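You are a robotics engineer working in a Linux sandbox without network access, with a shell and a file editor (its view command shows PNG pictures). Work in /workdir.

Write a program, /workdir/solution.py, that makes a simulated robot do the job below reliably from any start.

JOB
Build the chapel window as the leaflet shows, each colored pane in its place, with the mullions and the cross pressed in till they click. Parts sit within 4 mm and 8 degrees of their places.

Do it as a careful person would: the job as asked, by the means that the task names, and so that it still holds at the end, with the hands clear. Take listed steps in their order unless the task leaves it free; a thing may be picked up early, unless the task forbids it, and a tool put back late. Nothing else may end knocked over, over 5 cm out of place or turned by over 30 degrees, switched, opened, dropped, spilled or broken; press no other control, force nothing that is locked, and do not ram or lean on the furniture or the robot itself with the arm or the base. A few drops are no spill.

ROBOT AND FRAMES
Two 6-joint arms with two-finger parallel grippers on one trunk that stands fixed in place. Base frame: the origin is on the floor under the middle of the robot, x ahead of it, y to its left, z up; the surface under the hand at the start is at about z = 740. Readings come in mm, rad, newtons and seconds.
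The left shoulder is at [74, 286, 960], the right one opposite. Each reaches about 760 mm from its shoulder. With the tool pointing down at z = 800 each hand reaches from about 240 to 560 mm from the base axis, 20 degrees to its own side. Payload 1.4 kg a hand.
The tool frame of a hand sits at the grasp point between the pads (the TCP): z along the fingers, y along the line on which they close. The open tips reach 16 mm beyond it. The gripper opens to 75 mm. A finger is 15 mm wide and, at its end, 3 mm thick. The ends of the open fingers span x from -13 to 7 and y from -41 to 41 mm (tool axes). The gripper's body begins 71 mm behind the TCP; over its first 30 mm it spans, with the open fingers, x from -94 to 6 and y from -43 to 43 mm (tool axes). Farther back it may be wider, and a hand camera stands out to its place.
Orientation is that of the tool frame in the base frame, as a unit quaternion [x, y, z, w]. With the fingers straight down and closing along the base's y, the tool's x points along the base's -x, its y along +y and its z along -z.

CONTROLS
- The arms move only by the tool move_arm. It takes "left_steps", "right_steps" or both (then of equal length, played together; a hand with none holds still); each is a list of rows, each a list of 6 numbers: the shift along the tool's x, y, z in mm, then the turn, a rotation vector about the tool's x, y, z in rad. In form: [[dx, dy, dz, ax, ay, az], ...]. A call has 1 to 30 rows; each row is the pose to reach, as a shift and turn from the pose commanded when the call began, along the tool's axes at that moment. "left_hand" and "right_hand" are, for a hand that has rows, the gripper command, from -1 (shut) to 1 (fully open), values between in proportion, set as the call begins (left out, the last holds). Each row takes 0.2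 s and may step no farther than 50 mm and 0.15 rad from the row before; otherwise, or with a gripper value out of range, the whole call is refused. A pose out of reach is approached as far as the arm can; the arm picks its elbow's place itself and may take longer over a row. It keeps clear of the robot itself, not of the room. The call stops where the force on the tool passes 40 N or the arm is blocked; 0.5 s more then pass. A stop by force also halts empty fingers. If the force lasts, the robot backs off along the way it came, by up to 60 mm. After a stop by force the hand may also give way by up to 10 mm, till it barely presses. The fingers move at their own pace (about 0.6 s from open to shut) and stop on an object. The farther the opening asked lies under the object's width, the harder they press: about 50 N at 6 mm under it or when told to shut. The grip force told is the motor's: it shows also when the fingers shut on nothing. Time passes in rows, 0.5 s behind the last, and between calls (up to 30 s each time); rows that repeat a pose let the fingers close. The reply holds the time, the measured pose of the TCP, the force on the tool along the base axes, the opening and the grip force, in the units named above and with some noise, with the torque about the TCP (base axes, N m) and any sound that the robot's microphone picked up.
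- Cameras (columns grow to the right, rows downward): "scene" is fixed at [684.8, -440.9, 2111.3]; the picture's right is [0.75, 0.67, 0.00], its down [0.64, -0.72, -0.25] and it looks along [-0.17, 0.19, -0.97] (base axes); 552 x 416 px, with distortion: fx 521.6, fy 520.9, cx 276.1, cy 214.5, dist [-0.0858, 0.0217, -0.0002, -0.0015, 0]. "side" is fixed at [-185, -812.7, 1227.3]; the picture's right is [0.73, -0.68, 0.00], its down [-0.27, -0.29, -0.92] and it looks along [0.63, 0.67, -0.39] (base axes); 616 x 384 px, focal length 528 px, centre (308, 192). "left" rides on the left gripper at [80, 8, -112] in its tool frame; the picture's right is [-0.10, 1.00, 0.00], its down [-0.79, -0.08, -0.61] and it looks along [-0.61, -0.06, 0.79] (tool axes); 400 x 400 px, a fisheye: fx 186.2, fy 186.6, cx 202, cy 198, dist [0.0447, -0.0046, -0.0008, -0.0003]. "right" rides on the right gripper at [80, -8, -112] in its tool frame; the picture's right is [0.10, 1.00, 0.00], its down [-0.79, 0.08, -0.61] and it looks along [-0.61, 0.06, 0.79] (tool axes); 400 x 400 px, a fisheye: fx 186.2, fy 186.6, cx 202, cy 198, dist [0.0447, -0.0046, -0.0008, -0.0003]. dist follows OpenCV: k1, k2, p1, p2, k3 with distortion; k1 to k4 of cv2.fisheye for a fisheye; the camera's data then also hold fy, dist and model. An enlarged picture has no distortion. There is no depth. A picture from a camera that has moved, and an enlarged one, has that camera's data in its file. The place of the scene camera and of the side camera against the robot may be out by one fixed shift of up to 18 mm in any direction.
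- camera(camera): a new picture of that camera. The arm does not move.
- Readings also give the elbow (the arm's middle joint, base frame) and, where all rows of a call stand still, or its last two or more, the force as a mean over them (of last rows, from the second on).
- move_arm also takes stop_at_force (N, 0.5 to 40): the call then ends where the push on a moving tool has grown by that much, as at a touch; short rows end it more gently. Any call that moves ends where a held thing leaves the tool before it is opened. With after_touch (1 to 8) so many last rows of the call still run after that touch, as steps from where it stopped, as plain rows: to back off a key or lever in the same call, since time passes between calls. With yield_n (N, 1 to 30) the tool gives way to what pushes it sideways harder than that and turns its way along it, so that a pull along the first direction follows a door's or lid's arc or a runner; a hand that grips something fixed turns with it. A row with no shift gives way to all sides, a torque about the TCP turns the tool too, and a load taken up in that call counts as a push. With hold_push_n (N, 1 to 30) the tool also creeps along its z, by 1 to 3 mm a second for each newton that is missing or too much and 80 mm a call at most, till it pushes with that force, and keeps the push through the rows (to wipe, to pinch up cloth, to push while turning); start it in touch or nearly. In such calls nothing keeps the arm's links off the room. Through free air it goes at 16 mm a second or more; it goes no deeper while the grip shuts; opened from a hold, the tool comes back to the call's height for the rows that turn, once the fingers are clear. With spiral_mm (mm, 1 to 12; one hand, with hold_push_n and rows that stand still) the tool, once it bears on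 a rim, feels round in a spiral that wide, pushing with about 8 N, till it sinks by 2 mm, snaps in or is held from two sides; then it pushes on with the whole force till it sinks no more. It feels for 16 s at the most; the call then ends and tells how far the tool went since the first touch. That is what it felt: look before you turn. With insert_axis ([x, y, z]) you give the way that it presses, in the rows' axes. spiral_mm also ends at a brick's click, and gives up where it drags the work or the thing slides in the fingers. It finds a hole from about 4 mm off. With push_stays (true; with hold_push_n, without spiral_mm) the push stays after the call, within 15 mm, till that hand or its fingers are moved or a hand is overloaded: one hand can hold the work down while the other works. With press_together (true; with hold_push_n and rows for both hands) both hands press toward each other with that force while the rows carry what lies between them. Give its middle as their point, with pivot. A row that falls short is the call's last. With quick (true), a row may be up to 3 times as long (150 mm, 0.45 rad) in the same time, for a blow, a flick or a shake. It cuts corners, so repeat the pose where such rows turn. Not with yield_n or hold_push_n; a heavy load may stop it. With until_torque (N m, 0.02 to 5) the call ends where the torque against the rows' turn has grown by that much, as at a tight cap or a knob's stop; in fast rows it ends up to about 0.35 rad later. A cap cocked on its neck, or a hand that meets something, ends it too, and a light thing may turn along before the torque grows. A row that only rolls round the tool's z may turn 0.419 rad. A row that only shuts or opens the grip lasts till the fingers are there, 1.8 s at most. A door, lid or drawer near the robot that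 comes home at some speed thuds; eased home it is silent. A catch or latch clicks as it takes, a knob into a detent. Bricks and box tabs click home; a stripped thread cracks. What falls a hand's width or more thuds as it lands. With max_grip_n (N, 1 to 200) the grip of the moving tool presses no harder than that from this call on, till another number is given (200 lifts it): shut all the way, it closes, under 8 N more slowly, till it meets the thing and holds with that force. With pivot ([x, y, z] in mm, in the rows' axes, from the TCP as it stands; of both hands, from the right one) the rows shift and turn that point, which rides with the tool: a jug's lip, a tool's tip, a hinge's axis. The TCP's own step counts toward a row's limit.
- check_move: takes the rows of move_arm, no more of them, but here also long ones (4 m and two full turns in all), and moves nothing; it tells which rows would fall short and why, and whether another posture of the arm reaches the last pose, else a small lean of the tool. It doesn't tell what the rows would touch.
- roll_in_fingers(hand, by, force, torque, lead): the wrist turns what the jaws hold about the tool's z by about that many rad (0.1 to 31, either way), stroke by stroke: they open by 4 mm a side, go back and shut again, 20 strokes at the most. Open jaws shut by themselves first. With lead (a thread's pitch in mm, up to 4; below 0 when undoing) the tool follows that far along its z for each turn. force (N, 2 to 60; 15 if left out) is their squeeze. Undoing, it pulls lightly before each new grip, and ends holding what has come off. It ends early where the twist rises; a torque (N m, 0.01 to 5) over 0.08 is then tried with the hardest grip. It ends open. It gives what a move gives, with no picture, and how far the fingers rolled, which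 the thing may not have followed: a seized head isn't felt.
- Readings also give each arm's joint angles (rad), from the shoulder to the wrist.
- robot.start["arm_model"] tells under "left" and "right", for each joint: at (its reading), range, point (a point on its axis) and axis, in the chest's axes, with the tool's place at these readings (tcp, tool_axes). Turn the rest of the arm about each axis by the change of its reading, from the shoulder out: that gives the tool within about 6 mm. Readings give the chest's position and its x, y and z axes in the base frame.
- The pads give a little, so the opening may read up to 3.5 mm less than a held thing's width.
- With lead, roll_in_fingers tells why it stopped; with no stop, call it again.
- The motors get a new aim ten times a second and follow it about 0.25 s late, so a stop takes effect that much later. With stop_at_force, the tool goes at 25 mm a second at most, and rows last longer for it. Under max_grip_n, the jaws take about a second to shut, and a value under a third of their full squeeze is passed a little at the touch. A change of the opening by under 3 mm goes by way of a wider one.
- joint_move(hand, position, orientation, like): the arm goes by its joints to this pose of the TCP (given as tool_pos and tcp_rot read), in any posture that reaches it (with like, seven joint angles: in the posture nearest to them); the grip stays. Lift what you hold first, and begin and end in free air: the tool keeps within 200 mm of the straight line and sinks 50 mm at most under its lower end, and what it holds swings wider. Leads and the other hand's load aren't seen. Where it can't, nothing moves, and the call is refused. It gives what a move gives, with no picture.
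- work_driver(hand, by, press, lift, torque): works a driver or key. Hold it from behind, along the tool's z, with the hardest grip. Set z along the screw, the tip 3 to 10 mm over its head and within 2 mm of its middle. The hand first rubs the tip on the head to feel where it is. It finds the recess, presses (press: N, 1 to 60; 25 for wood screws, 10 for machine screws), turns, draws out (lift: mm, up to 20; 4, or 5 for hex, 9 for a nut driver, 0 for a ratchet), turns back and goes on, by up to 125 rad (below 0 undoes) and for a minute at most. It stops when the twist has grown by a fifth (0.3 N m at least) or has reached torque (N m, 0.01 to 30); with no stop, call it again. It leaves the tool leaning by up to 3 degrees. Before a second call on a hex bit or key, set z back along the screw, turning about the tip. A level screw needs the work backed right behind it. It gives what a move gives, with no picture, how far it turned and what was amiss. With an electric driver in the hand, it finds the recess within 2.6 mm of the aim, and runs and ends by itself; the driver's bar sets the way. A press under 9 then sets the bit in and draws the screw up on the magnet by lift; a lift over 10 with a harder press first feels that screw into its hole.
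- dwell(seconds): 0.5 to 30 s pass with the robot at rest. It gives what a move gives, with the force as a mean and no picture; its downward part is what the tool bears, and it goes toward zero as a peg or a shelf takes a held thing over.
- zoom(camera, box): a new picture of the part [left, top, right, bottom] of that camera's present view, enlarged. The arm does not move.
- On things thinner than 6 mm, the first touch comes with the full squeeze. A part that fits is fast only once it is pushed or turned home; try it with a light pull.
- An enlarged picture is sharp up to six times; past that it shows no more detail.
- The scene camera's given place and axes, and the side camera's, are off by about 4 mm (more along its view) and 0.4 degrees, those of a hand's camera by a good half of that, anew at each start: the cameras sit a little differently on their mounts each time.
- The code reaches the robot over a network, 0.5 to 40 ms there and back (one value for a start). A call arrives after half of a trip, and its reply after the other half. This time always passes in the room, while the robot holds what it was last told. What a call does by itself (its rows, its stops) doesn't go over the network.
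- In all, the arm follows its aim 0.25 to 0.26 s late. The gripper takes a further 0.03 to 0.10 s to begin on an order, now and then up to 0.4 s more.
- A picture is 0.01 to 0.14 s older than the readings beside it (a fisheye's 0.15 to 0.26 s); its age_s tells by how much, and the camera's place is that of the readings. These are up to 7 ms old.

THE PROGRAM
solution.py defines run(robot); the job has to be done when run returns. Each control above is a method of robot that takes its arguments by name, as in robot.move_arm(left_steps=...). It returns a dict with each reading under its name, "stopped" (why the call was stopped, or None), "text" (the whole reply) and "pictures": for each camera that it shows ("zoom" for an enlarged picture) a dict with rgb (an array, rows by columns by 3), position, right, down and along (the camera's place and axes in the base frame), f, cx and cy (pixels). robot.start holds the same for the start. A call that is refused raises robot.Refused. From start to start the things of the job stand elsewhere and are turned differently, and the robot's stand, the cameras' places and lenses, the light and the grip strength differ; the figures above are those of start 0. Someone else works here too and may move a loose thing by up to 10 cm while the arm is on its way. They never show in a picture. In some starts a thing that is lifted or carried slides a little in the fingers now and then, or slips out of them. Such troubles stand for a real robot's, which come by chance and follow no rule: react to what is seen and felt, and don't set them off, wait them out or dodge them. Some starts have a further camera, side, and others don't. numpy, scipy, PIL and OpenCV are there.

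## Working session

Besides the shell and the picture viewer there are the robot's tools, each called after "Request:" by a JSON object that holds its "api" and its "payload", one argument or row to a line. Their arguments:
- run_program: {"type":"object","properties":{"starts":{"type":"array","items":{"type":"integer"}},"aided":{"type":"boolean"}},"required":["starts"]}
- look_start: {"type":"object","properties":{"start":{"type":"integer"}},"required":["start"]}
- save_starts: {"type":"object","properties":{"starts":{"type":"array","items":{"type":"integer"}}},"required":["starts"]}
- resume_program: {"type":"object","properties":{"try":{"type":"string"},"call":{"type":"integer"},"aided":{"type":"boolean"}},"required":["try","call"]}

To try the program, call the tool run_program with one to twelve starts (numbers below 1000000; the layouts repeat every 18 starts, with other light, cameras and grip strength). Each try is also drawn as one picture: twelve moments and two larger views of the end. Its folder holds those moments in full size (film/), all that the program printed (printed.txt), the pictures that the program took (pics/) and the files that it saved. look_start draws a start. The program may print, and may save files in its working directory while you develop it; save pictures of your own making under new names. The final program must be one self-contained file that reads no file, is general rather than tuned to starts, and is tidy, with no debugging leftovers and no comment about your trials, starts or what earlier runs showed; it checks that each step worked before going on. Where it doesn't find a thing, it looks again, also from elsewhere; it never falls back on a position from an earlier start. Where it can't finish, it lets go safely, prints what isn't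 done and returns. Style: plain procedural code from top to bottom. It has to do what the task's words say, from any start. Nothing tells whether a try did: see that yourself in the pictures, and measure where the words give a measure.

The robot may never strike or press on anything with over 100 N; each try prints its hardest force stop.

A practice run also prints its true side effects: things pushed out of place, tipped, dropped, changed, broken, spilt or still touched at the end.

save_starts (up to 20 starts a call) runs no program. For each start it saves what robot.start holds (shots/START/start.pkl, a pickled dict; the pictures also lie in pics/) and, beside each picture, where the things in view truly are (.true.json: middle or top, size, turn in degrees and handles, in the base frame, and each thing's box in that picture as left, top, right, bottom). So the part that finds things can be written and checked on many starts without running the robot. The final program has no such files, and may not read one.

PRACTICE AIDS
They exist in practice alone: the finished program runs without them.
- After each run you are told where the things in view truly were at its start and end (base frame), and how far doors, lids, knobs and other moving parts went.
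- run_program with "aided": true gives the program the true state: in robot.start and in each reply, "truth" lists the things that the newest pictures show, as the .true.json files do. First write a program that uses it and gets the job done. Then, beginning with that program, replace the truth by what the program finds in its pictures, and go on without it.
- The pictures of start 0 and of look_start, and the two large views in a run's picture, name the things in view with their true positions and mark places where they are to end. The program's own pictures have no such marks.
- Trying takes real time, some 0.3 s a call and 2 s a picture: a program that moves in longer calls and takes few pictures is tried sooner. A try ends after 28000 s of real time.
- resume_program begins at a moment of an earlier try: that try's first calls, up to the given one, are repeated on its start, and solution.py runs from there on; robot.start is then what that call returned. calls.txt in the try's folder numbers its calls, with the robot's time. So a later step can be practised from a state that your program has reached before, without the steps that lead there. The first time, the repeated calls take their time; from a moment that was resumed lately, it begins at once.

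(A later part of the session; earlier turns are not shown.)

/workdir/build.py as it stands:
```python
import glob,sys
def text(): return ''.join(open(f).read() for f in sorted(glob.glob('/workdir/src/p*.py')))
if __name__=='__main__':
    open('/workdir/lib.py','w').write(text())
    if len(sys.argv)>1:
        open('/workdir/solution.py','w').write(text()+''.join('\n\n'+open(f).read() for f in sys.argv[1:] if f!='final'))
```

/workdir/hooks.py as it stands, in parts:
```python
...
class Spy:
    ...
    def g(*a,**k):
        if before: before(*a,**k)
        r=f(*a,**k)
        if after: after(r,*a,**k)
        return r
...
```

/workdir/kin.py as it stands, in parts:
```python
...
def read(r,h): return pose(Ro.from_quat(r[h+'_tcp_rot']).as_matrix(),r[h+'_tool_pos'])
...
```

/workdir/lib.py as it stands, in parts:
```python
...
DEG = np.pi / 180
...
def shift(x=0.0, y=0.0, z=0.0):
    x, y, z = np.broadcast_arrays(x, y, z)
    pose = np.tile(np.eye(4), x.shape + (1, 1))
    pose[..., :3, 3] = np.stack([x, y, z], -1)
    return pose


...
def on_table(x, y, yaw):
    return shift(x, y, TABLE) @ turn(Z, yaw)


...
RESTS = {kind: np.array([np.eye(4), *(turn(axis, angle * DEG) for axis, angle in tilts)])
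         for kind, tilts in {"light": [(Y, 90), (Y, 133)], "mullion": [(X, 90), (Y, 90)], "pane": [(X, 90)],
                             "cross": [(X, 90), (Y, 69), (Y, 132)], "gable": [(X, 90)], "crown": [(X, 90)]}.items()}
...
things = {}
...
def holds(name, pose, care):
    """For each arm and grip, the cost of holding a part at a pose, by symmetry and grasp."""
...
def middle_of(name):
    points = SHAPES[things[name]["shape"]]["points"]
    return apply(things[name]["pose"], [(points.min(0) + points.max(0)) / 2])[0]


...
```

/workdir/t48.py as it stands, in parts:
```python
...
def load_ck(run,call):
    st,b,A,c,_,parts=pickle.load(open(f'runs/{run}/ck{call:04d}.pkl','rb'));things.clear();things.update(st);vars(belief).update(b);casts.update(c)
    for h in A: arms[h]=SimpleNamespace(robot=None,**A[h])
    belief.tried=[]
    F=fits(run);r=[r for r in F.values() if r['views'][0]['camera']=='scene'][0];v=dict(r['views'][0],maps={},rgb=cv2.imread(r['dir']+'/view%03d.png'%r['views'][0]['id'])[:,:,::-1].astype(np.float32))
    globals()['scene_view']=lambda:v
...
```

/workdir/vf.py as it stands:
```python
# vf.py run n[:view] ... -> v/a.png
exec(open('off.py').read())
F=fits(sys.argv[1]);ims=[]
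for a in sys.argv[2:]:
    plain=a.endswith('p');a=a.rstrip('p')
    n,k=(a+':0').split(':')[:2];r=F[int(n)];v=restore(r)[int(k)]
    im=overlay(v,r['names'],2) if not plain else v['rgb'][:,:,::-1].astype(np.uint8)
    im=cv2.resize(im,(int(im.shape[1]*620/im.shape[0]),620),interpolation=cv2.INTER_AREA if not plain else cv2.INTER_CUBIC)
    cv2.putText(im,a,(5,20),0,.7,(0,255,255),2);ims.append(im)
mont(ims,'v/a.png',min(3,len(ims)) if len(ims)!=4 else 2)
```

```bash
cd /workdir; cat t48.py | head -60; cat src/p3_vision.py | sed -n '/^def stray_patches/,$p'
```

```text
exec(open('off.py').read())
import os
def load_ck(run,call):
    st,b,A,c,_,parts=pickle.load(open(f'runs/{run}/ck{call:04d}.pkl','rb'));things.clear();things.update(st);vars(belief).update(b);casts.update(c)
    for h in A: arms[h]=SimpleNamespace(robot=None,**A[h])
    belief.tried=[]
    F=fits(run);r=[r for r in F.values() if r['views'][0]['camera']=='scene'][0];v=dict(r['views'][0],maps={},rgb=cv2.imread(r['dir']+'/view%03d.png'%r['views'][0]['id'])[:,:,::-1].astype(np.float32))
    globals()['scene_view']=lambda:v
def plan(name,place):
    t=time.time()
    for k in range(4):
        m=direct_move(name,place)
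        if m.cost>1.8: m=cheapest([m,move_by_table([name],place)])
        if not np.isfinite(m.cost): print('   none','%.0fs'%(time.time()-t),'taking',{(h,g[1]):int(np.isfinite(c).sum()) for (h,g),c in holds(name,things[name]['pose']).items()});return
        print('   ',m.arm.hand,m.grip[1],'tilt %.0f'%(np.arccos(-m.grasp[2,2])/DEG),'cost %.1f'%m.cost,'->',m.place.on or (m.place.pose[:3,3].round(),m.place.pose[2,:3].round(1)),'%.0fs'%(time.time()-t))
        if m.place is place: return
        things[name]['pose']=m.place.pose
if __name__=='__main__':
  for run,call,name,step in (('030_start20',505,'mullion 1',2),('030_start22',146,'pane 9',7),('030_start22',374,'cross',-1),('030_start25',563,'pane 3',10),('030_start25',751,'pane 9',7),('030_start29',481,'mullion 1',2),('030_start29',779,'pane 5',13),('030_start20',614,'pane 4',6)):
    c=max(int(f[2:6]) for f in os.listdir('runs/'+run) if f.startswith('ck') and int(f[2:6])<=call);load_ck(run,c)
    print(run,c,name,middle_of(name).round(),things[name]['pose'][2,:3].round(2));plan(name,STEPS[step])
  load_ck('030_start25',34);things['light 1']['pose']=on_table(517,88,3)@shift(z=24.5)@RESTS['light'][2];print('light');plan('light 1',STEPS[0])
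def stray_patches(view, paint, near):
    """The pixels of each patch of stray paint over the table, large and near ones first."""
    count, labels = cv2.connectedComponents((stray_paint(view, paint) > 0).astype(np.uint8))
    patches = []
    for label in np.flatnonzero(np.bincount(labels.ravel(), minlength=count)[1:] > 8) + 1:
        pixels = np.argwhere(labels == label)[:, ::-1]
        point = at_height(view, [pixels.mean(0)], 15)[0]
        area = len(pixels) * (length(point - view["pose"][:3, 3]) / view["focal"][0]) ** 2
        if 60 < area < 25000 and (abs(point[:2] - TABLE_MIDDLE) < TABLE_REACH + 40).all():
            patches.append((length((point - near)[:2]) / 150 - np.log(min(area, 1500)), pixels))
    return [pixels for _, pixels in sorted(patches, key=lambda patch: patch[0])]


def likely_poses(view, name, pixel, wobble):
    """Poses in which a part covers the stray paint round a pixel best: at rest on the table or a rack, or leaning."""
    form = SHAPES[things[name]["shape"]]
    paint = form["solids"][0]["paint"]
    inside = np.vstack([chance.dirichlet([0.7 / len(part["points"])] * len(part["points"]), 60) @ part["points"]
                        for part in form["solids"] if part["paint"] == paint])
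    middle, stray = inside.mean(0), cv2.GaussianBlur(stray_paint(view, paint), (0, 0), 2)
    poses = (turn(Z, np.arange(0, 360, 30) * DEG)[:, None] @ RESTS[kind_of(name)]).reshape(-1, 4, 4)
    poses[:, :3, 3] = [at_height(view, [pixel], -apply(pose, inside - middle)[:, 2].min())[0] for pose in poses]
    eye, reach = view["pose"][:3, 3], length(inside - middle).max()
    for scatter in np.repeat([1.0, 0.6, 0.35, 0.2, 0.1], 4):
        noise = chance.normal(size=(len(poses), 40, 6)) * scatter * (np.arange(40) > 0)[:, None]
        tries = poses[:, None].repeat(40, 1)
        turns = Rotation.from_rotvec((noise[..., 3:] * [wobble, wobble, 0.3]).reshape(-1, 3)).as_matrix()
        tries[..., :3, :3] = turns.reshape(-1, 40, 3, 3) @ tries[..., :3, :3]
        tries[..., :2, 3] += 0.2 * reach * noise[..., :2]
        floor = TABLE + chance.choice([0, PLINTH_TOP], tries.shape[:2]) + 3 * noise[..., 2]
        rise = (floor - apply(tries, form["points"] - middle)[..., 2].min(-1)) * (np.arange(40) > 0)
        ways = eye - tries[..., :3, 3]
        tries[..., :3, 3] += ways * (rise / ways[..., 2])[..., None]
        pixels = project(view, apply(tries, inside - middle))
        spread = pixels - pixels.mean(-2, keepdims=True)
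        scores = (abs(np.linalg.det(spread.swapaxes(-1, -2) @ spread)) ** 0.3
                  * sample(stray, pixels.reshape(-1, len(inside), 2)).mean(1).reshape(len(poses), -1))
        poses, best = tries[np.arange(len(poses)), scores.argmax(1)], scores.max(1)
    return poses[np.argsort(-best)[:28]] @ shift(*-middle)
```

```bash
cd /workdir; python3 vf.py 036_start68 283 286 285
```

```text
(no output)
```

View /workdir/v/a.png

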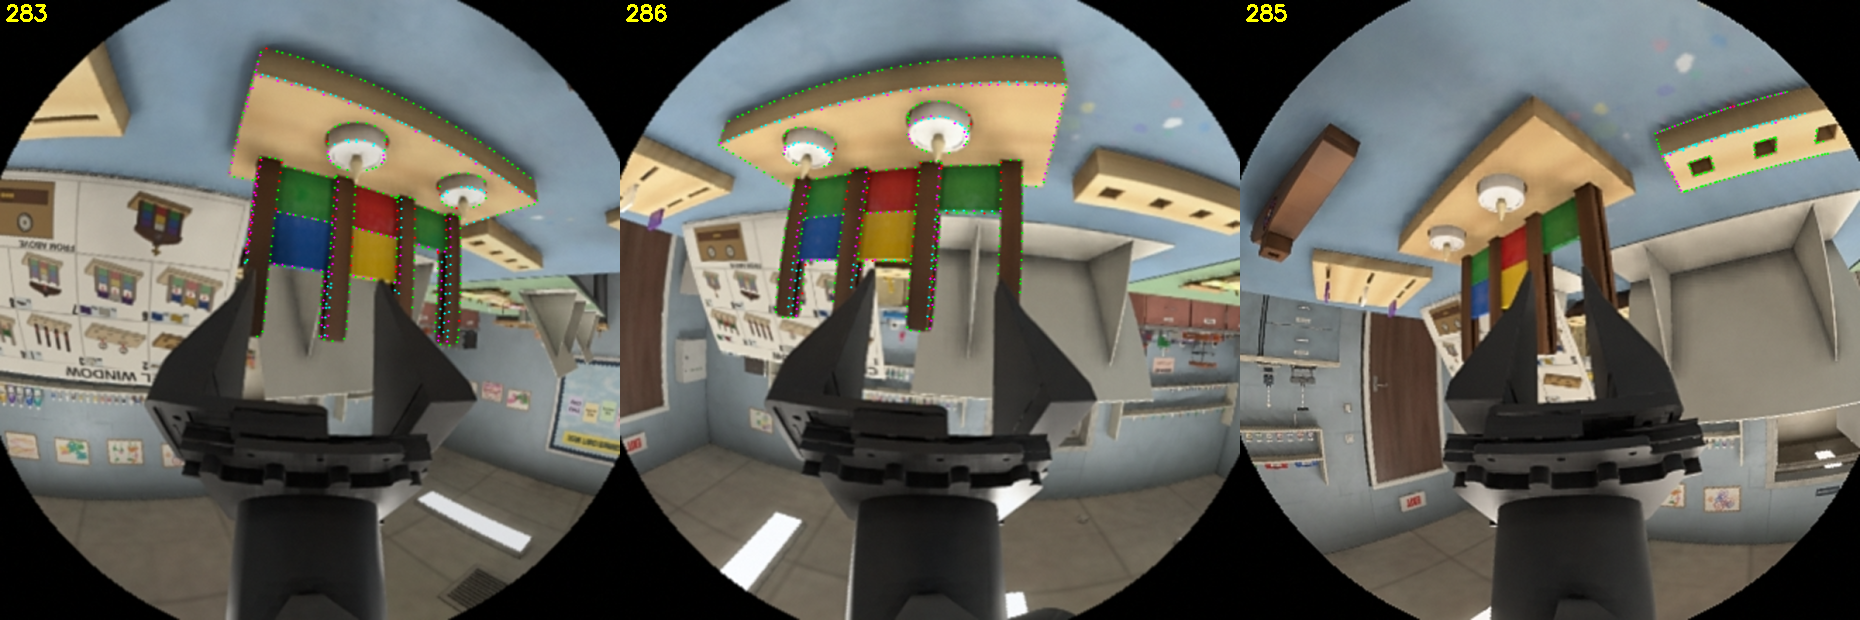

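```bash
cd /workdir; python3 build.py hooks.py >/dev/null; cat > t67.py <<'E'
exec(open('t48.py').read().split("if __name__")[0])
load_ck('036_start68',428)
for yaw in (0,45,90,135):
    things['pane 7'].update(base='pane 7',pose=on_table(569,-22,yaw*DEG)@shift(0,20,2.5)@RESTS['pane'][1])
    print(yaw,middle_of('pane 7').round(),{(h,g[1]):int(np.isfinite(c).sum()) for (h,g),c in holds('pane 7',things['pane 7']['pose'],0.3).items()})
E
python3 t67.py; grep -n "" runs/036_start82/dev.txt | awk -F'[][]' '{split($2,a," "); if (a[1]>=701 && a[1]<=886) print}' | grep -v -E "fit#[0-9]+ cross [12] found 0.[0-4]" | cut -d: -f2- | cut -c1-150 | head -130
```

```text
0 [569. -22. 742.] {('left', 56): 0, ('left', 5): 0, ('left', 40): 0, ('right', 56): 1, ('right', 5): 0, ('right', 40): 0}
45 [569. -22. 742.] {('left', 56): 0, ('left', 5): 0, ('left', 40): 0, ('right', 56): 0, ('right', 5): 0, ('right', 40): 0}
90 [569. -22. 742.] {('left', 56): 0, ('left', 5): 0, ('left', 40): 3, ('right', 56): 0, ('right', 5): 0, ('right', 40): 1}
135 [569. -22. 742.] {('left', 56): 0, ('left', 5): 0, ('left', 40): 0, ('right', 56): 0, ('right', 5): 0, ('right', 40): 0}
[701 2111s]   fit#316 gable 2 found 0.96 move [-0.9  0.5  1. ] [ 0.1  0.4 -0.1]
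[701 2112s]   fit#317 gable 2 found 0.96 move [-1.1  0.5  1.1] [ 0.   0.4 -0.1]
[701 2112s] seated gable True
[701 2112s] PUT gable latched 4
[701 2112s] ===== cross cross -> gable left 10 tilt 40 cost 0.42
[703 2118s]   fit#318 holder 1 found 0.98 move [-2.8 -1.5 -3.3] [-0.   0.4 -0.2]
[703 2118s]   fit#319 cross 1 found 0.97 move [-0.1  0.1  0. ] [-0.2 -0.2 -0.1]
[704 2120s]     settle (2.0, 0.03) (-0.2 -0.7 0.5|0.5)
[706 2124s]   fit#320 holder 1 found 0.94 move [ 0.  -0.7  0.3] [ 0.  0. -0.]
[710 2130s]     settle (0.8, 0.015) (0.8 -0.9 0.0|0.3) (-2.1 0.3 -0.9|0.7) (1.7 0.4 -0.1|0.7) (0.3 0.1 -0.4|0.5)
[711 2132s] closed 9.2 [0.26 0.   0.09]
[714 2138s]   fit#321 cross 2 found 0.90 move [-0.2 -0.1  0.1] [-0.   0.1 -0. ]
[714 2139s]   fit#322 cross 2 found 0.93 move [ 0.  -0.8  0.2] [ 0.   0.4 -0.6]
[714 2139s]   fit#323 cross 2 found 0.92 move [ 0.  -0.9  0.2] [ 0.1  0.4 -0.6]
[718 2152s]   fit#324 cross 2 found 0.93 move [-0.   0.1 -0.1] [ 0.  0. -0.]
[718 2152s]   fit#325 cross 2 found 1.00 move [ 0.9 -0.7 -1.7] [ 0.3 -0.3  0.1]
[718 2152s]   fit#326 plinth 2 found 0.98 move [2.8 1.6 3.3] [-0.2 -0.3  0.4]
[718 2152s]    look [-0.2 -2.9 -3.3] [-1.1 -3.  21.1] tilt 0.7 F[ 0.7 -0.8  1. ]
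[718 2153s]   fit#327 gable 2 found 0.98 move [-0.  -0.1  0.2] [-0.2 -0.1 -0. ]
[723 2168s]     settle (0.7, 0.012) (-2.4 0.3 -1.7|0.3) (-0.9 -0.3 -3.5|0.5) (-0.5 0.4 2.5|0.6) (-0.3 0.4 -0.6|0.4)
[725 2170s]   fit#328 cross 2 found 0.99 move [0. 0. 0.] [ 0. -0.  0.]
[725 2171s]   fit#329 plinth 2 found 0.97 move [-0.5 -0.8 -0.3] [0. 0. 0.]
[725 2171s]    look [-0.1  0.9  0.3] [-0.6  1.1  5.7] tilt 0.4 F[-2.7  1.4 -1.6]
[725 2171s]   fit#330 gable 2 found 0.96 move [-0.3  0.1  0.1] [-0.   0.1 -0. ]
[729 2182s]     settle (0.7, 0.012) (2.2 -0.0 3.3|0.7) (0.1 -0.8 1.3|0.3) (-0.4 -0.4 -1.4|0.2) (0.1 0.1 -0.9|0.3)
[731 2184s]   fit#331 cross 2 found 0.98 move [ 0.  0. -0.] [ 0. -0.  0.]
[731 2184s]   fit#332 plinth 2 found 0.98 move [ 0.3 -0.1  0.1] [ 0.  -0.1 -0. ]
[731 2184s]    look [-0.1  0.  -0.1] [-0.2  0.2  5. ] tilt 0.3 F[ 0.6  1.  -0.2]
[731 2184s]   fit#333 gable 2 found 0.99 move [-0.2  0.1  0.1] [-0.   0.1 -0. ]
[731 2184s]     settle (0.7, 0.012) 
[731 2184s] over [0.  0.2 4.8] tilt 0.4 F[ 0.6  1.  -0.2]
[732 2188s] dip 0.8 [ 0.3  0.1 -4.2] tilt 1.2 F[-1.5  0.5  0.6]
[732 2188s] over [ 0.3  0.1 -4.2] tilt 1.2 F[-1.5  0.5  0.6]
[733 2194s] dip 2.0 [ 0.2 -0.1 -4.4] tilt 1.3 F[-2.9  2.  -0.9]
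[739 2211s]     settle (0.7, 0.012) (-1.5 -0.5 -0.4|0.2) (-0.1 -0.8 0.4|0.3) (-0.3 -0.9 0.3|0.3) (0.6 0.9 0.3|0.6) (0.5 0.4 0.5|0.5)
[741 2214s]   fit#334 cross 2 found 0.99 move [ 0.  0. -0.] [ 0. -0.  0.]
[741 2214s]   fit#335 plinth 2 found 0.97 move [0.3 0.4 0. ] [-0. -0.  0.]
[741 2214s]    look [ 0.  -0.4 -0. ] [0.1 0.1 6.5] tilt 0.4 F[-0.4 -0.4 -0.3]
[741 2214s]   fit#336 gable 2 found 0.97 move [-0.2  0.   0.1] [-0.1  0.  -0. ]
[741 2214s]     settle (0.7, 0.012) 
[741 2214s] over [0.2 0.1 6.4] tilt 0.5 F[-0.4 -0.4 -0.3]
[742 2219s] dip 0.8 [ 0.2 -0.1 -4.5] tilt 1.2 F[0.  0.9 0.2]
[742 2219s] over [ 0.2 -0.1 -4.5] tilt 1.2 F[0.  0.9 0.2]
[743 2223s] dip 2.0 [ 0.2 -0.4 -4.8] tilt 1.3 F[-2.9  2.5  0.7]
[746 2232s]     settle (0.7, 0.012) (0.3 -1.6 2.2|0.3) (-0.2 -0.7 0.1|0.3)
[748 2234s]   fit#337 cross 2 found 0.99 move [ 0. -0.  0.] [ 0. -0.  0.]
[748 2234s]   fit#338 plinth 2 found 0.97 move [0.2 0.2 0.1] [ 0.  -0.   0.1]
[748 2234s]    look [-0. -0. -0.] [ 1.3 -0.9  6.1] tilt 0.2 F[ 1.   0.5 -0.3]
[748 2235s]   fit#339 gable 2 found 0.98 move [ 0.   0.1 -0. ] [ 0.1 -0.   0. ]
[748 2235s]     settle (0.7, 0.012) 
[748 2235s] over [ 1.3 -0.9  6.1] tilt 0.1 F[ 1.   0.5 -0.3]
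[749 2239s] dip 0.8 [ 1.4 -1.2 -4.1] tilt 1.3 F[-1.6  0.9  0.5]
[749 2239s] over [ 1.4 -1.2 -4.1] tilt 1.3 F[-1.6  0.9  0.5]
[750 2245s] dip 2.0 [ 1.3 -1.  -4.4] tilt 1.4 F[-1.4  1.7  1.5]
[756 2262s]     settle (0.7, 0.012) (-0.4 1.6 1.4|0.6) (1.0 -0.8 -1.5|0.3) (0.9 -0.6 1.3|0.6) (-0.8 0.1 -1.6|0.5) (-0.2 -0.3 -0.4|0.4)
[758 2264s]   fit#340 cross 2 found 0.98 move [-0.  -0.  -0.1] [ 0.  0. -0.]
[758 2264s]   fit#341 plinth 2 found 0.96 move [ 0.  -0.6 -0.1] [-0.   0.  -0.1]
[758 2264s]    look [-0.2  0.4  0.1] [-1.9  0.1  5.6] tilt 0.4 F[ 0.3 -0.5 -0.9]
[758 2264s]   fit#342 gable 2 found 0.97 move [-0. -0.  0.] [-0.  0. -0.]
[758 2264s]     settle (0.7, 0.012) 
[758 2264s] over [-1.8  0.1  5.6] tilt 0.4 F[ 0.3 -0.5 -0.9]
[759 2269s] dip 0.8 [-1.9 -0.4 -4.2] tilt 1.5 F[-1.   1.3  0.6]
[759 2269s] over [-1.9 -0.4 -4.2] tilt 1.5 F[-1.   1.3  0.6]
[760 2274s] dip 2.0 [-1.9  0.  -4.5] tilt 1.5 F[-1.6  0.3  1.3]
[760 2274s] TROUBLE cross does not go in | missing None [('cross', 9.9), (None, 65.6)]
[764 2278s]    truth indow plinth [501, 122, 752] z740-764 y-24 t0 | ss tea light [559, 129, 776] z758-794 y50 t0 | ss tea light [467, 170, 776] z758-
[770 2295s]   fit#343 cross 2 found 0.99 move [0. 0. 0.] [ 0. -0.  0.]
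[770 2296s]   fit#344 plinth 2 found 0.98 move [0.  1.1 0.2] [-0.   0.   0.2]
[770 2296s]    look [ 0.2 -1.2 -0.3] [-1.5 -2.7 24.2] tilt 0.3 F[ 1.6 -0.7  1.7]
[770 2296s]   fit#345 gable 2 found 0.97 move [ 0.1 -0.   0.1] [-0.1 -0.1  0. ]
[777 2318s]     settle (0.7, 0.012) (-1.2 -0.2 -0.1|0.3) (-1.0 -0.1 0.1|0.4) (-0.1 -0.7 -1.4|0.5) (-0.5 -0.9 3.3|0.4) (0.0 -0.0 3.0|0.6) (0.0 -0.0 -0.
[779 2320s]   fit#346 cross 2 found 0.99 move [-0. -0. -0.] [-0.  0.  0.]
[779 2321s]   fit#347 plinth 2 found 0.97 move [-0.2 -0.5 -0.5] [ 0.   0.  -0.1]
[779 2321s]    look [-0.3  0.6  0.5] [-0.4  0.5  5.7] tilt 0.4 F[-0.1  0.2 -0.8]
[779 2321s]   fit#348 gable 2 found 0.98 move [-0.2 -0.   0.1] [-0.1  0.1 -0. ]
[779 2321s]     settle (0.7, 0.012) 
[779 2321s] over [-0.2  0.5  5.6] tilt 0.5 F[-0.1  0.2 -0.8]
[780 2326s] dip 0.8 [-0.   0.4 -4.3] tilt 1.4 F[-1.9  1.   1.1]
[780 2326s] over [-0.   0.4 -4.3] tilt 1.4 F[-1.9  1.   1.1]
[781 2331s] dip 2.0 [-0.1  0.  -4.5] tilt 1.4 F[-1.9  1.   1. ]
[783 2338s]     settle (0.7, 0.012) (-0.2 -0.4 -0.9|0.3)
[785 2340s]   fit#349 cross 2 found 0.98 move [-0. -0. -0.] [ 0. -0.  0.]
[785 2341s]   fit#350 plinth 2 found 0.98 move [-0.  -0.2  0. ] [-0.   0.   0.1]
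[785 2341s]    look [-0.1  0.  -0. ] [-0.2 -0.4  5. ] tilt 0.3 F[-1.9  0.3 -0.8]
[785 2341s]   fit#351 gable 2 found 0.98 move [-0.1  0.1  0.1] [0. 0. 0.]
[785 2341s]     settle (0.7, 0.012) 
[785 2341s] over [-0.2 -0.4  4.9] tilt 0.3 F[-1.9  0.3 -0.8]
[786 2347s] dip 0.8 [-0.1 -0.5 -4.4] tilt 1.3 F[-2.1  1.   0.3]
[786 2347s] over [-0.1 -0.5 -4.4] tilt 1.3 F[-2.1  1.   0.3]
[787 2353s] dip 2.0 [-0.2 -0.6 -4.6] tilt 1.4 F[-0.9  0.8  1.8]
[794 2376s]     settle (0.7, 0.012) (0.5 -1.0 1.2|0.4) (0.4 -1.1 1.0|0.2) (-0.9 -0.4 -1.2|0.4) (-0.5 0.5 -0.7|0.7) (1.7 -0.8 2.8|0.5) (0.2 -0.3 0.3|0.
[796 2378s]   fit#352 cross 2 found 0.96 move [ 0. -0.  0.] [ 0. -0.  0.]
[796 2378s]   fit#353 cross 2 found 0.97 move [ 0.4 -0.3 -0.3] [ 0.1 -0.   0.2]
[796 2378s]   fit#354 plinth 2 found 0.98 move [-0.1 -0.4 -0.2] [ 0. -0. -0.]
[796 2378s]    look [0.1 0.5 0.2] [1.6 0.2 6.5] tilt 0.5 F[ 2.4 -0.4 -0.1]
[796 2379s]   fit#355 gable 2 found 0.97 move [-0.1  0.1  0. ] [ 0.1 -0.  -0. ]
[796 2379s]     settle (0.7, 0.012) 
[796 2379s] over [1.7 0.3 6.5] tilt 0.4 F[ 2.4 -0.4 -0.1]
[797 2384s] dip 0.8 [ 1.8  0.6 -4.2] tilt 1.6 F[-1.3  0.9 -1.2]
[797 2384s] over [ 1.8  0.6 -4.2] tilt 1.6 F[-1.3  0.9 -1.2]
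[798 2390s] dip 2.0 [ 1.7  0.4 -4.6] tilt 1.7 F[-0.4  0.3  2.4]
[800 2398s]     settle (0.7, 0.012) (0.4 0.2 1.5|0.2)
[802 2401s]   fit#356 cross 2 found 0.99 move [-0. -0. -0.] [-0.  0. -0.]
[802 2401s]   fit#357 plinth 2 found 0.98 move [ 0.4  0.4 -0.1] [-0.  0.  0.]
[802 2401s]    look [-0.4 -0.7  0.1] [-1.7 -0.4  7.5] tilt 0.2 F[-1.2  1.4 -1.8]
[802 2401s]   fit#358 gable 2 found 0.99 move [-0.1 -0.   0. ] [-0.  0. -0.]
[802 2401s]     settle (0.7, 0.012) 
[802 2401s] over [-1.7 -0.4  7.5] tilt 0.2 F[-1.2  1.4 -1.8]
[803 2407s] dip 0.8 [-1.8 -0.4 -4.2] tilt 1.6 F[-1.2  0.  -0.3]
[803 2407s] over [-1.8 -0.4 -4.2] tilt 1.6 F[-1.2  0.  -0.3]
[804 2412s] dip 2.0 [-1.9 -0.3 -4.5] tilt 1.7 F[-0.7  0.2  1.5]
[804 2412s] TROUBLE cross does not go in | missing None [('cross', 10.0), (None, 65.6)]
[808 2416s]    truth indow plinth [501, 122, 752] z740-764 y-24 t0 | ss tea light [559, 129, 776] z758-794 y50 t0 | ss tea light [467, 170, 776] z758-
[814 2430s]   fit#359 cross 2 found 0.96 move [-0.  0. -0.] [0. 0. 0.]
[814 2430s]   fit#360 cross 2 found 0.96 move [ 0.3 -0.1 -0.3] [0.  0.  0.1]
[814 2430s]   fit#361 plinth 2 found 0.97 move [0.1 0.5 0.5] [ 0.  -0.1  0.1]
[814 2430s]    look [ 0.3 -0.4 -0.5] [-0.2 -2.  24.2] tilt 0.3 F[ 1.7 -0.1  0.7]
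[814 2430s]   fit#362 gable 2 found 0.98 move [ 0.2 -0.  -0. ] [ 0.  -0.1 -0. ]
[819 2446s]     settle (0.7, 0.012) (-1.2 0.5 0.0|0.5) (1.1 -0.5 1.2|0.4) (-0.6 -0.1 -1.3|0.4) (-0.4 0.0 -1.0|0.4)
[821 2449s]   fit#363 cross 2 found 0.99 move [ 0.  0. -0.] [ 0. -0.  0.]
[821 2449s]   fit#364 plinth 2 found 0.99 move [-0.5 -0.8 -0.4] [ 0.  0. -0.]
[821 2449s]    look [-0.1  0.9  0.3] [-0.5  0.8  5.3] tilt 0.3 F[-1.   0.2 -1.1]
[821 2449s]   fit#365 gable 2 found 0.98 move [-0.2 -0.   0.1] [-0.1  0.1 -0. ]
[821 2449s]     settle (0.7, 0.012) 
[821 2449s] over [-0.4  0.7  5.2] tilt 0.4 F[-1.   0.2 -1.1]
[822 2454s] dip 0.8 [-0.2  0.5 -4.4] tilt 1.4 F[-2.1  1.2  0.4]
[822 2454s] over [-0.2  0.5 -4.4] tilt 1.4 F[-2.1  1.2  0.4]
[823 2459s] dip 2.0 [-0.2  1.  -4.7] tilt 1.4 F[-0.1 -0.2  2.4]
[826 2470s]     settle (0.7, 0.012) (-0.6 -0.7 0.4|0.2) (-0.5 -0.1 0.5|0.4)
[828 2472s]   fit#366 cross 2 found 0.98 move [ 0. -0.  0.] [-0.  0.  0.]
```

```bash
cd /workdir; for d in runs/036_* runs/035_*; do echo -n "${d:5} "; awk '/===== cross.*gable/{f=1; printf "%s/%s ", $(NF-4),$(NF-2)} /=====/&&!/cross/{f=0} f&&/ dip /{gsub(/.*dip /,""); gsub(/ tilt.*/,""); printf "%s; ", $0} f&&/!!/{printf "%s ", $5}' $d/dev.txt | cut -c1-200; echo; done | grep -v '^$'; grep -n "" runs/036_start82/dev.txt | awk -F'[][]' '{split($2,a," "); if (a[1]>=826 && a[1]<=886) print}' | grep -v -E "fit#|settle|over " | cut -d: -f2- | cut -c1-150 | head -40
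```

```text
036_start66 38/32 38/36 0.8 [-0.4  0.4 -3.9]; 2.0 [ -0.7   0.2 -10. ]; snap 
036_start67 38/36 0.8 [ 1.3  0.5 -3.7]; 2.0 [  1.2   0.1 -10.9]; snap 
036_start68 
036_start70 10/56 0.8 [ 0.5  1.  -2.5]; 2.0 [ 0.   0.9 -4. ]; 0.8 [ 0.2  1.4 -2.6]; 2.0 [-0.1  1.  -6.7]; thud, pop, 0.8 [-6.4  1.7  2.5]; 0.8 [-7.8 -0.1  2.8]; 38/56 0.8 [ -0.5  -0.6 -10.7]; snap 
036_start71 10/52 0.8 [ 0.5 -0.2 -3.4]; 2.0 [ -0.1  -0.8 -10.3]; snap 
036_start72 38/44 0.8 [-0.3 -0.1 -9.3]; snap 
036_start74 38/40 0.8 [ 0.5 -0.1 -6.7]; snap 
036_start75 38/32 0.8 [-0.8 -0.1 -4. ]; 2.0 [ -0.3  -0.2 -11.2]; snap 
036_start78 38/36 0.8 [  0.3  -1.2 -10.7]; snap 
036_start81 38/52 0.8 [ 0.9  1.4 -7.9]; snap 
036_start82 10/40 0.8 [ 0.3  0.1 -4.2]; 2.0 [ 0.2 -0.1 -4.4]; 0.8 [ 0.2 -0.1 -4.5]; 2.0 [ 0.2 -0.4 -4.8]; 0.8 [ 1.4 -1.2 -4.1]; 2.0 [ 1.3 -1.  -4.4]; 0.8 [-1.9 -0.4 -4.2]; 2.0 [-1.9  0.  -4.5]; 0.8 [-0.   0.4 -4.
036_start87 10/44 10/48 0.8 [ 2.4  0.4 -7.7]; snap 
035_start57 38/32 0.8 [-0.3  0.1 -6.7]; snap 
035_start58 10/56 0.8 [ 0.   0.7 -3. ]; 2.0 [-0.9  0.5 -4.4]; 0.8 [-0.8 -0.4 -3.3]; snap, 2.0 [ -1.1  -0.3 -13. ]; pop, 
035_start60 38/40 0.8 [  0.9  -0.1 -10.7]; snap 
035_start61 10/48 0.8 [-0.3  0.5 -6.9]; snap 
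035_start62 38/32 38/32 0.8 [-0.3  0.6 -8. ]; snap 
035_start63 38/48 0.8 [  1.6   0.8 -10. ]; snap 
035_start64 
035_start77 10/40 10/32 0.8 [ -1.5   0.5 -10.4]; snap 
[828 2472s]    look [-0.2  0.6  0.3] [-0.7  0.2  6.7] tilt 0.3 F[2.  0.3 0.6]
[829 2478s] dip 0.8 [-0.5 -0.1 -4.2] tilt 1.5 F[-0.9  1.2  1.5]
[830 2484s] dip 2.0 [-0.5  0.2 -4.4] tilt 1.5 F[-1.3  1.4  1.6]
[836 2500s]    look [-0.1 -0.1 -0.3] [ 1.  -0.7  5.8] tilt 0.3 F[ 1.7 -1.2 -0.4]
[837 2507s] dip 0.8 [ 0.8 -0.4 -4.5] tilt 1.5 F[-1.7  1.2  0.1]
[838 2512s] dip 2.0 [ 0.8 -0.2 -4.9] tilt 1.6 F[-0.2  1.4  1.3]
[838 2512s] let go [ 0.8 -0.2 -4.9] tilt 1.6 F[-0.2  1.4  1.3]
[839 2514s]    !! move_arm thud None
[852 2543s] seated cross False
[852 2543s] TROUBLE cross does not sit in its place | missing cross [(None, 19.0), (None, 65.6)]
[856 2547s]    truth indow plinth [501, 122, 752] z740-764 y-24 t0 | ss tea light [559, 129, 776] z758-794 y50 t0 | ss tea light [467, 170, 776] z758-
[865 2580s] locate cross [500.  94. 755.] False [   0.    0. -467.] [0. 0. 1.]
[885 2647s]    look [-1.2  4.2  1.3] 
[885 2647s] locate cross [677.  13. 755.] True [703.  15. 759.] [ 1.   -0.01  0.03]
[885 2647s] TROUBLE no hand can take a cross to its place | missing cross [(None, 19.0), (None, 65.6)]
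```

```bash
cd /workdir; python3 vf.py 036_start82 332:1 332:1p 332:0p
```

```text
(no output)
```

View /workdir/v/a.png

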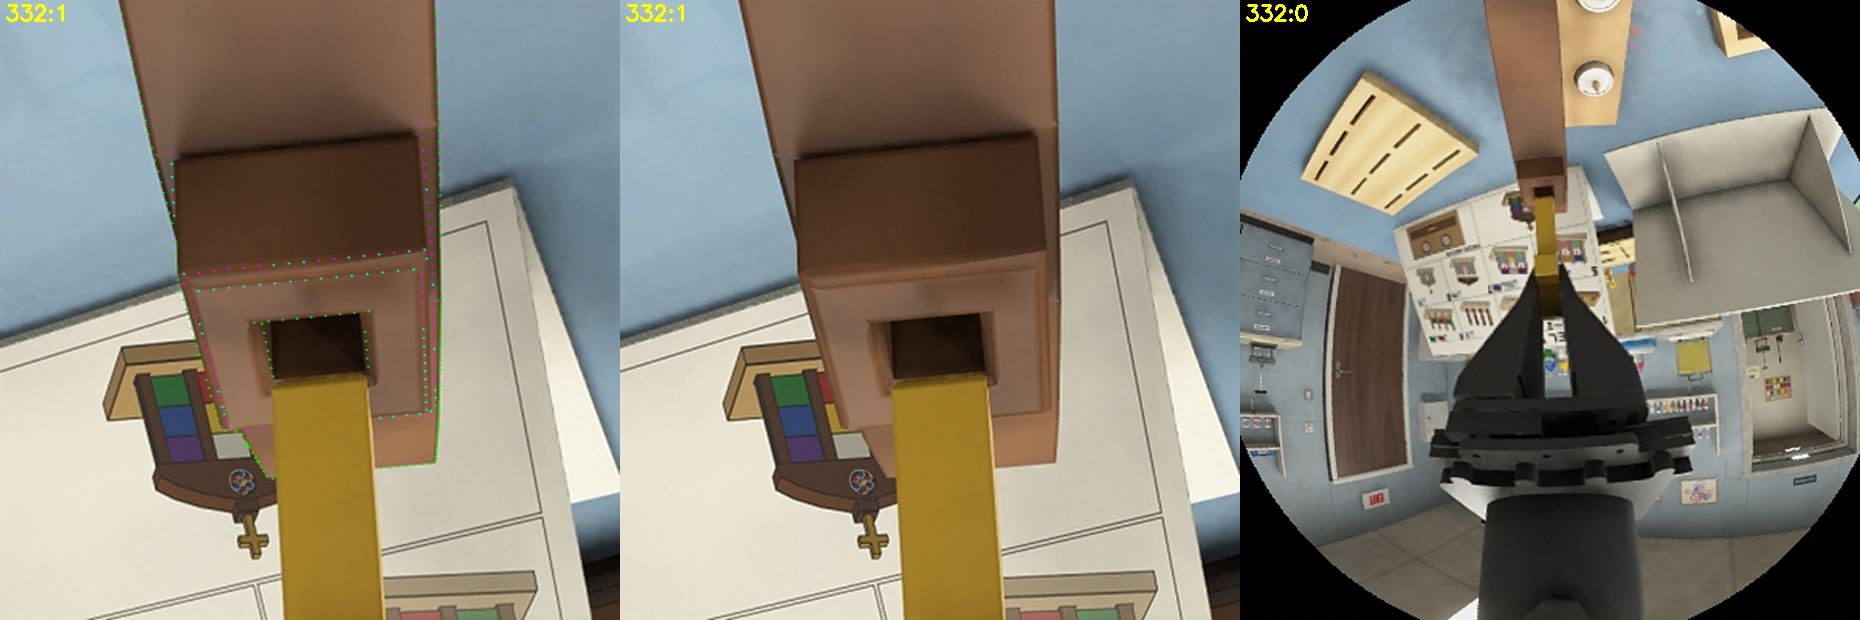

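```bash
cd /workdir; python3 vf.py 036_start82 319 322:0 325:0 331:0 320 366:0; sed -n '/^def fit/,/^def [a-z_]*(.*):$/p' src/p3_vision.py | head -80; cat off.py
```

```text
def fit(names, views, centre, spread, search=True):
    """Find the rigid move that lays the named things on the pictures.

    The columns of spread are the moves (shift, turn about centre) to be expected. Gives the move,
    the share of the outline that was found again, and the spread that is left.
    """
    amount, move, found, information = np.zeros(spread.shape[1]), np.eye(4), 0.0, np.eye(spread.shape[1])
    if search:
        amount = rough_fit(views[0], visible_edges(views[0], names), centre, spread)
    for count, reaches in enumerate([(4, 3, 2)] + [(6, 4, 3)] * (len(views) > 1) + [(2, 2)]):
        move = correction(spread @ amount, centre)
        move_things(names, move)
        seen = [(view, visible_edges(view, names)) for view in (views if count else views[:1])]
        move_things(names, inverse(move))
        seen = [(view, edges, apply(inverse(move), edges["at"])) for view, edges in seen if len(edges["at"]) > 5]
        if not seen:
            return np.eye(4), 0.0, spread
        for reach in reaches:
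            rows = []
            for view, edges, points in seen:
                twist = spread @ amount
                pixels, slopes = pixel_slopes(view, apply(correction(twist, centre), points), centre + twist[:3])
                offsets, clarity = edge_offsets(view, edges, pixels, reach)
                noise = np.hypot(0.3, 0.15 * edges["scale"])
                weight = clarity * np.where(edges["crease"], 0.3, 1) * min(1, 60 / len(points))
                rows.append((np.einsum("ni,nia->na", edges["normal"], slopes) @ spread, offsets, noise, weight,
                             clarity, edges["crease"]))
            slopes, offsets, noise, weight, clarity, crease = map(np.concatenate, zip(*rows))
            change = np.zeros(len(amount))
            for loose in (2 * reach, reach, 2, 2):
                trust = weight / noise ** 2 / (1 + ((offsets - slopes @ change) / (loose * noise)) ** 2) ** 2
                information = np.eye(len(amount)) + (slopes.T * trust) @ slopes
                change = np.linalg.solve(information, (slopes.T * trust) @ offsets - amount)
            amount = amount + change
            close = abs(offsets - slopes @ change) < 0.4 + 2 * noise
            counted = ~crease | ((~crease).sum() < 15)
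            found = (close & (clarity > 0.3) & counted).sum() / max(12, counted.sum())
    return correction(spread @ amount, centre), found, spread @ np.linalg.cholesky(np.linalg.inv(information))


# ---------------------------------------------------------------- searching the table

def footprint(members, cell):
import os;os.environ["OPENBLAS_NUM_THREADS"]="1"
# offline helpers: exec after lib
import pickle,glob,time,sys
import build
exec(build.text())
import kin
from mont import mont
from lay import layout
np.set_printoptions(precision=3,suppress=True,linewidth=200)
def heading(pose): return np.arctan2(pose[1,0],pose[0,0])
def load(run): return pickle.load(open(glob.glob(f'/workdir/runs/{run}/log.pkl')[0],'rb'))
def startof(s): return pickle.load(open(f'/workdir/shots/{s}/start.pkl','rb'))
def tp(t): return shift(*t['centre'][:2],t['foot_top_z'][0])@turn(Z,t['yaw']*DEG)
def world(s):
    things.clear();L=layout(s);g=lambda n:[t for t in L if n in t['name']]
    things['plinth']={'shape':'plinth','pose':tp(g('plinth')[0])}
    things['gable']={'shape':'gable','pose':tp(g('gable')[0])}
    for i,t in enumerate(g('light')): things[f'light{i}']={'shape':'light','pose':tp(t)}
    for i,t in enumerate(g('pane')): things[f'pane{i}']={'shape':t['name'],'pose':tp(t)}
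    things['pane rack']={'shape':'pane rack','pose':tp(g('white')[0])@shift(z=-6)}
    m=sorted(g('mull'),key=lambda t:-t['centre'][1]);a,b=np.array(m[0]['centre']),np.array(m[2]['centre'])
    R=on_table(*(a+(b-a)*.75)[:2],np.arctan2(*(b-a)[1::-1]))
    things['mullion rack']={'shape':'mullion rack','pose':R}
    for i,(x,y) in enumerate(RACK_SOCKETS): things[f'mullion{i}']={'shape':'mullion','pose':R@shift(x,y,6)}
    for c,p in startof(s)['pictures'].items(): learn_cast(make_view(c,p))
def hand(p):
    for k in [k for k in things if k.startswith(('finger','palm'))]: del things[k]
    if p['cam'] in SIDE:
        T=kin.read(p['r'],p['cam']);o=p['r'][p['cam']+'_opening']/2
        things['finger+']={'shape':'finger+','pose':T@shift(y=o)};things['finger-']={'shape':'finger-','pose':T@shift(y=-o)};things['palm']={'shape':'palm','pose':T}
def overlay(view,names,k=2,box=None):
    im=cv2.resize(view['rgb'].astype(np.uint8)[:,:,::-1],None,fx=k,fy=k,interpolation=cv2.INTER_CUBIC)
    e=visible_edges(view,names,900)
    if len(e['at']):
        u=project(view,e['at']);o,c=edge_offsets(view,e,u,2)
        for p,oo,cc,cr,sc in zip(u,o,c,e['crease'],e['scale']):
            good=cc>.3 and abs(oo)<.4+2*np.hypot(.3,.15*sc)
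            cv2.circle(im,tuple(int(round(((x+.5)*k-.5)*8)) for x in p),7,((255,255,0) if good else (255,0,255)) if cr else ((0,255,0) if good else (0,0,255)),-1,cv2.LINE_AA,3)
    if box is not None: im=im[int(max(0,box[1])*k):int(box[3]*k),int(max(0,box[0])*k):int(box[2]*k)]
    return im
def dims(kind,make,par,groups,iters=4,free=None,verbose=True,extra=True):
    """groups: list of (state dict of things, names, views, spread). refines par (dict) and the poses."""
    keys=[k for k in par if free is None or k in free];bias=np.zeros(3)
    for it in range(iters):
        SHAPES[kind]=make(**par);base=SHAPES[kind]['edges']['at'];SHAPES[kind]['edges']['index']=np.arange(len(base))
        for s in SHAPES.values():
            if s is not SHAPES[kind]: s['edges']['index']=-np.ones(len(s['edges']['at']),int)
        dP=[]
        for k in keys:
            E0=SHAPES[kind]['edges'];E1=make(**{**par,k:par[k]+2e-3})['edges']
            key=lambda E:np.c_[E['at'],(E['first']+E['second'])*.3]
            from scipy.spatial import cKDTree
            dd,ii=cKDTree(key(E1)).query(key(E0));dP.append((E1['at'][ii]-base)/2e-3*(dd<.02)[:,None])
        dP=np.stack(dP,-1);n=len(keys)+3;H=np.eye(n)*0.3;g=np.zeros(n);F=[];R=[]
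        if not extra: H[-3:,-3:]+=np.eye(3)*1e9
        for st,names,views,spread in groups:
            things.clear();things.update(st);casts.update(views[0].get('casts',{}))
            c=things[names[0]]['pose'][:3,3]
            D,f,_=fit(names,views,c,spread,False);move_things(names,D);F.append(f)
            A=[];b=[]
            for v in views:
              for nm in names:
                e=visible_edges(v,[nm])
                if len(e['at'])<3: continue
                u,J=pixel_slopes(v,e['at'],c);o,cl=edge_offsets(v,e,u,4 if it<iters-2 else 2)
                Jn=np.einsum('ni,nia->na',e['normal'],J)
                Jp=np.einsum('na,ab,nbk->nk',Jn[:,:3],things[nm]['pose'][:3,:3],dP[e['index']])*(e['index']>=0)[:,None]
                con=(sample(v['rgb'],(u+2*e['normal'])[None])-sample(v['rgb'],(u-2*e['normal'])[None]))[0].mean(-1)
                Jx=np.c_[e['normal'],np.tanh(con/40)]
                noise=np.hypot(.3,.1*e['scale']);r=o-Jx@bias
                w=np.sqrt(cl*np.where(e['crease'],.3,1)*min(1,60/len(u))/noise**2/(1+(r/((4 if it<iters-2 else 2)*noise))**2)**2)
                A.append(np.c_[Jp,Jx,Jn@spread]*w[:,None]);b.append(r*w);R+=list(r[cl>.5])
            if not A: continue
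            A=np.vstack(A);b=np.concatenate(b);M=A.T@A;y=A.T@b
            K=M[:n,n:]@np.linalg.inv(M[n:,n:]+np.eye(spread.shape[1]))
            H+=M[:n,:n]-K@M[n:,:n];g+=y[:n]-K@y[n:]
        d=np.linalg.solve(H,g);sd=np.sqrt(np.diag(np.linalg.inv(H)))
        for k,x in zip(keys,d): par[k]+=x
        bias+=d[-3:]
        if verbose: print('found %.2f mad %.2f'%(np.mean(F),np.median(np.abs(R))),' '.join('%s=%.2f(%.2f)'%(k,par[k],s) for k,s in zip(keys,sd)),'bias',bias)
    SHAPES[kind]=make(**par)
    for s in SHAPES.values(): s['edges'].pop('index',None)
    return par
def state(): return {k:dict(v) for k,v in things.items()}
def cast_from(P):
    for cam in {p['cam'] for p in P}:
        C=[]
        for p in [p for p in P if p['cam']==cam and (p.get('model'))][:5]:
            learn_cast(make_view(cam,p));C.append(casts[cam])
        C=[c for c in C if c.any()]
        if C: casts[cam]=np.median(C,0)
WIDE=np.diag([8,8,8,.05,.05,.05])
def aligned(run,s,names,select=lambda p:True):
    """groups of pictures with the world moved onto them"""
    P=load(run)['pics'];world(s);cast_from(P);W=state();G=[]
    for i,p in enumerate(P):
        if p['cam'] not in SIDE: continue
        v=make_view(p['cam'],p);v['casts']=dict(casts);v['p']=p;v['i']=i
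        if not p.get('model'):
            if G and G[-1][2][0]['i']+len(G[-1][2])==i: G[-1][2].append(v)
            continue
        if not select(p): continue
        things.clear();things.update({k:dict(t) for k,t in W.items()});hand(p);T=kin.read(p['r'],p['cam'])
        D,f,S=fit(names,[v],T[:3,3]-T[:3,2]*100,WIDE);move_things(list(W),D);v['found']=f
        if f>.45: G.append((state(),names,[v],WIDE))
    return G
def fits(run):
    d=glob.glob(f'/workdir/runs/{run}')[0];F={}
    with open(d+'/fits.pkl','rb') as f:
        while True:
            try: r=pickle.load(f)
            except EOFError: break
            r['dir']=d;F[r['n']]=r
    return F
def restore(r,moved=True):
    things.clear();things.update({k:dict(t) for k,t in r['state'].items()});casts.update(r['casts'])
    if moved: move_things(r['names'],r['result'][0])
    return [dict(v,maps={},casts=r['casts'],rgb=cv2.imread(r['dir']+'/view%03d.png'%v['id'])[:,:,::-1].astype(np.float32)) for v in r['views']]
```

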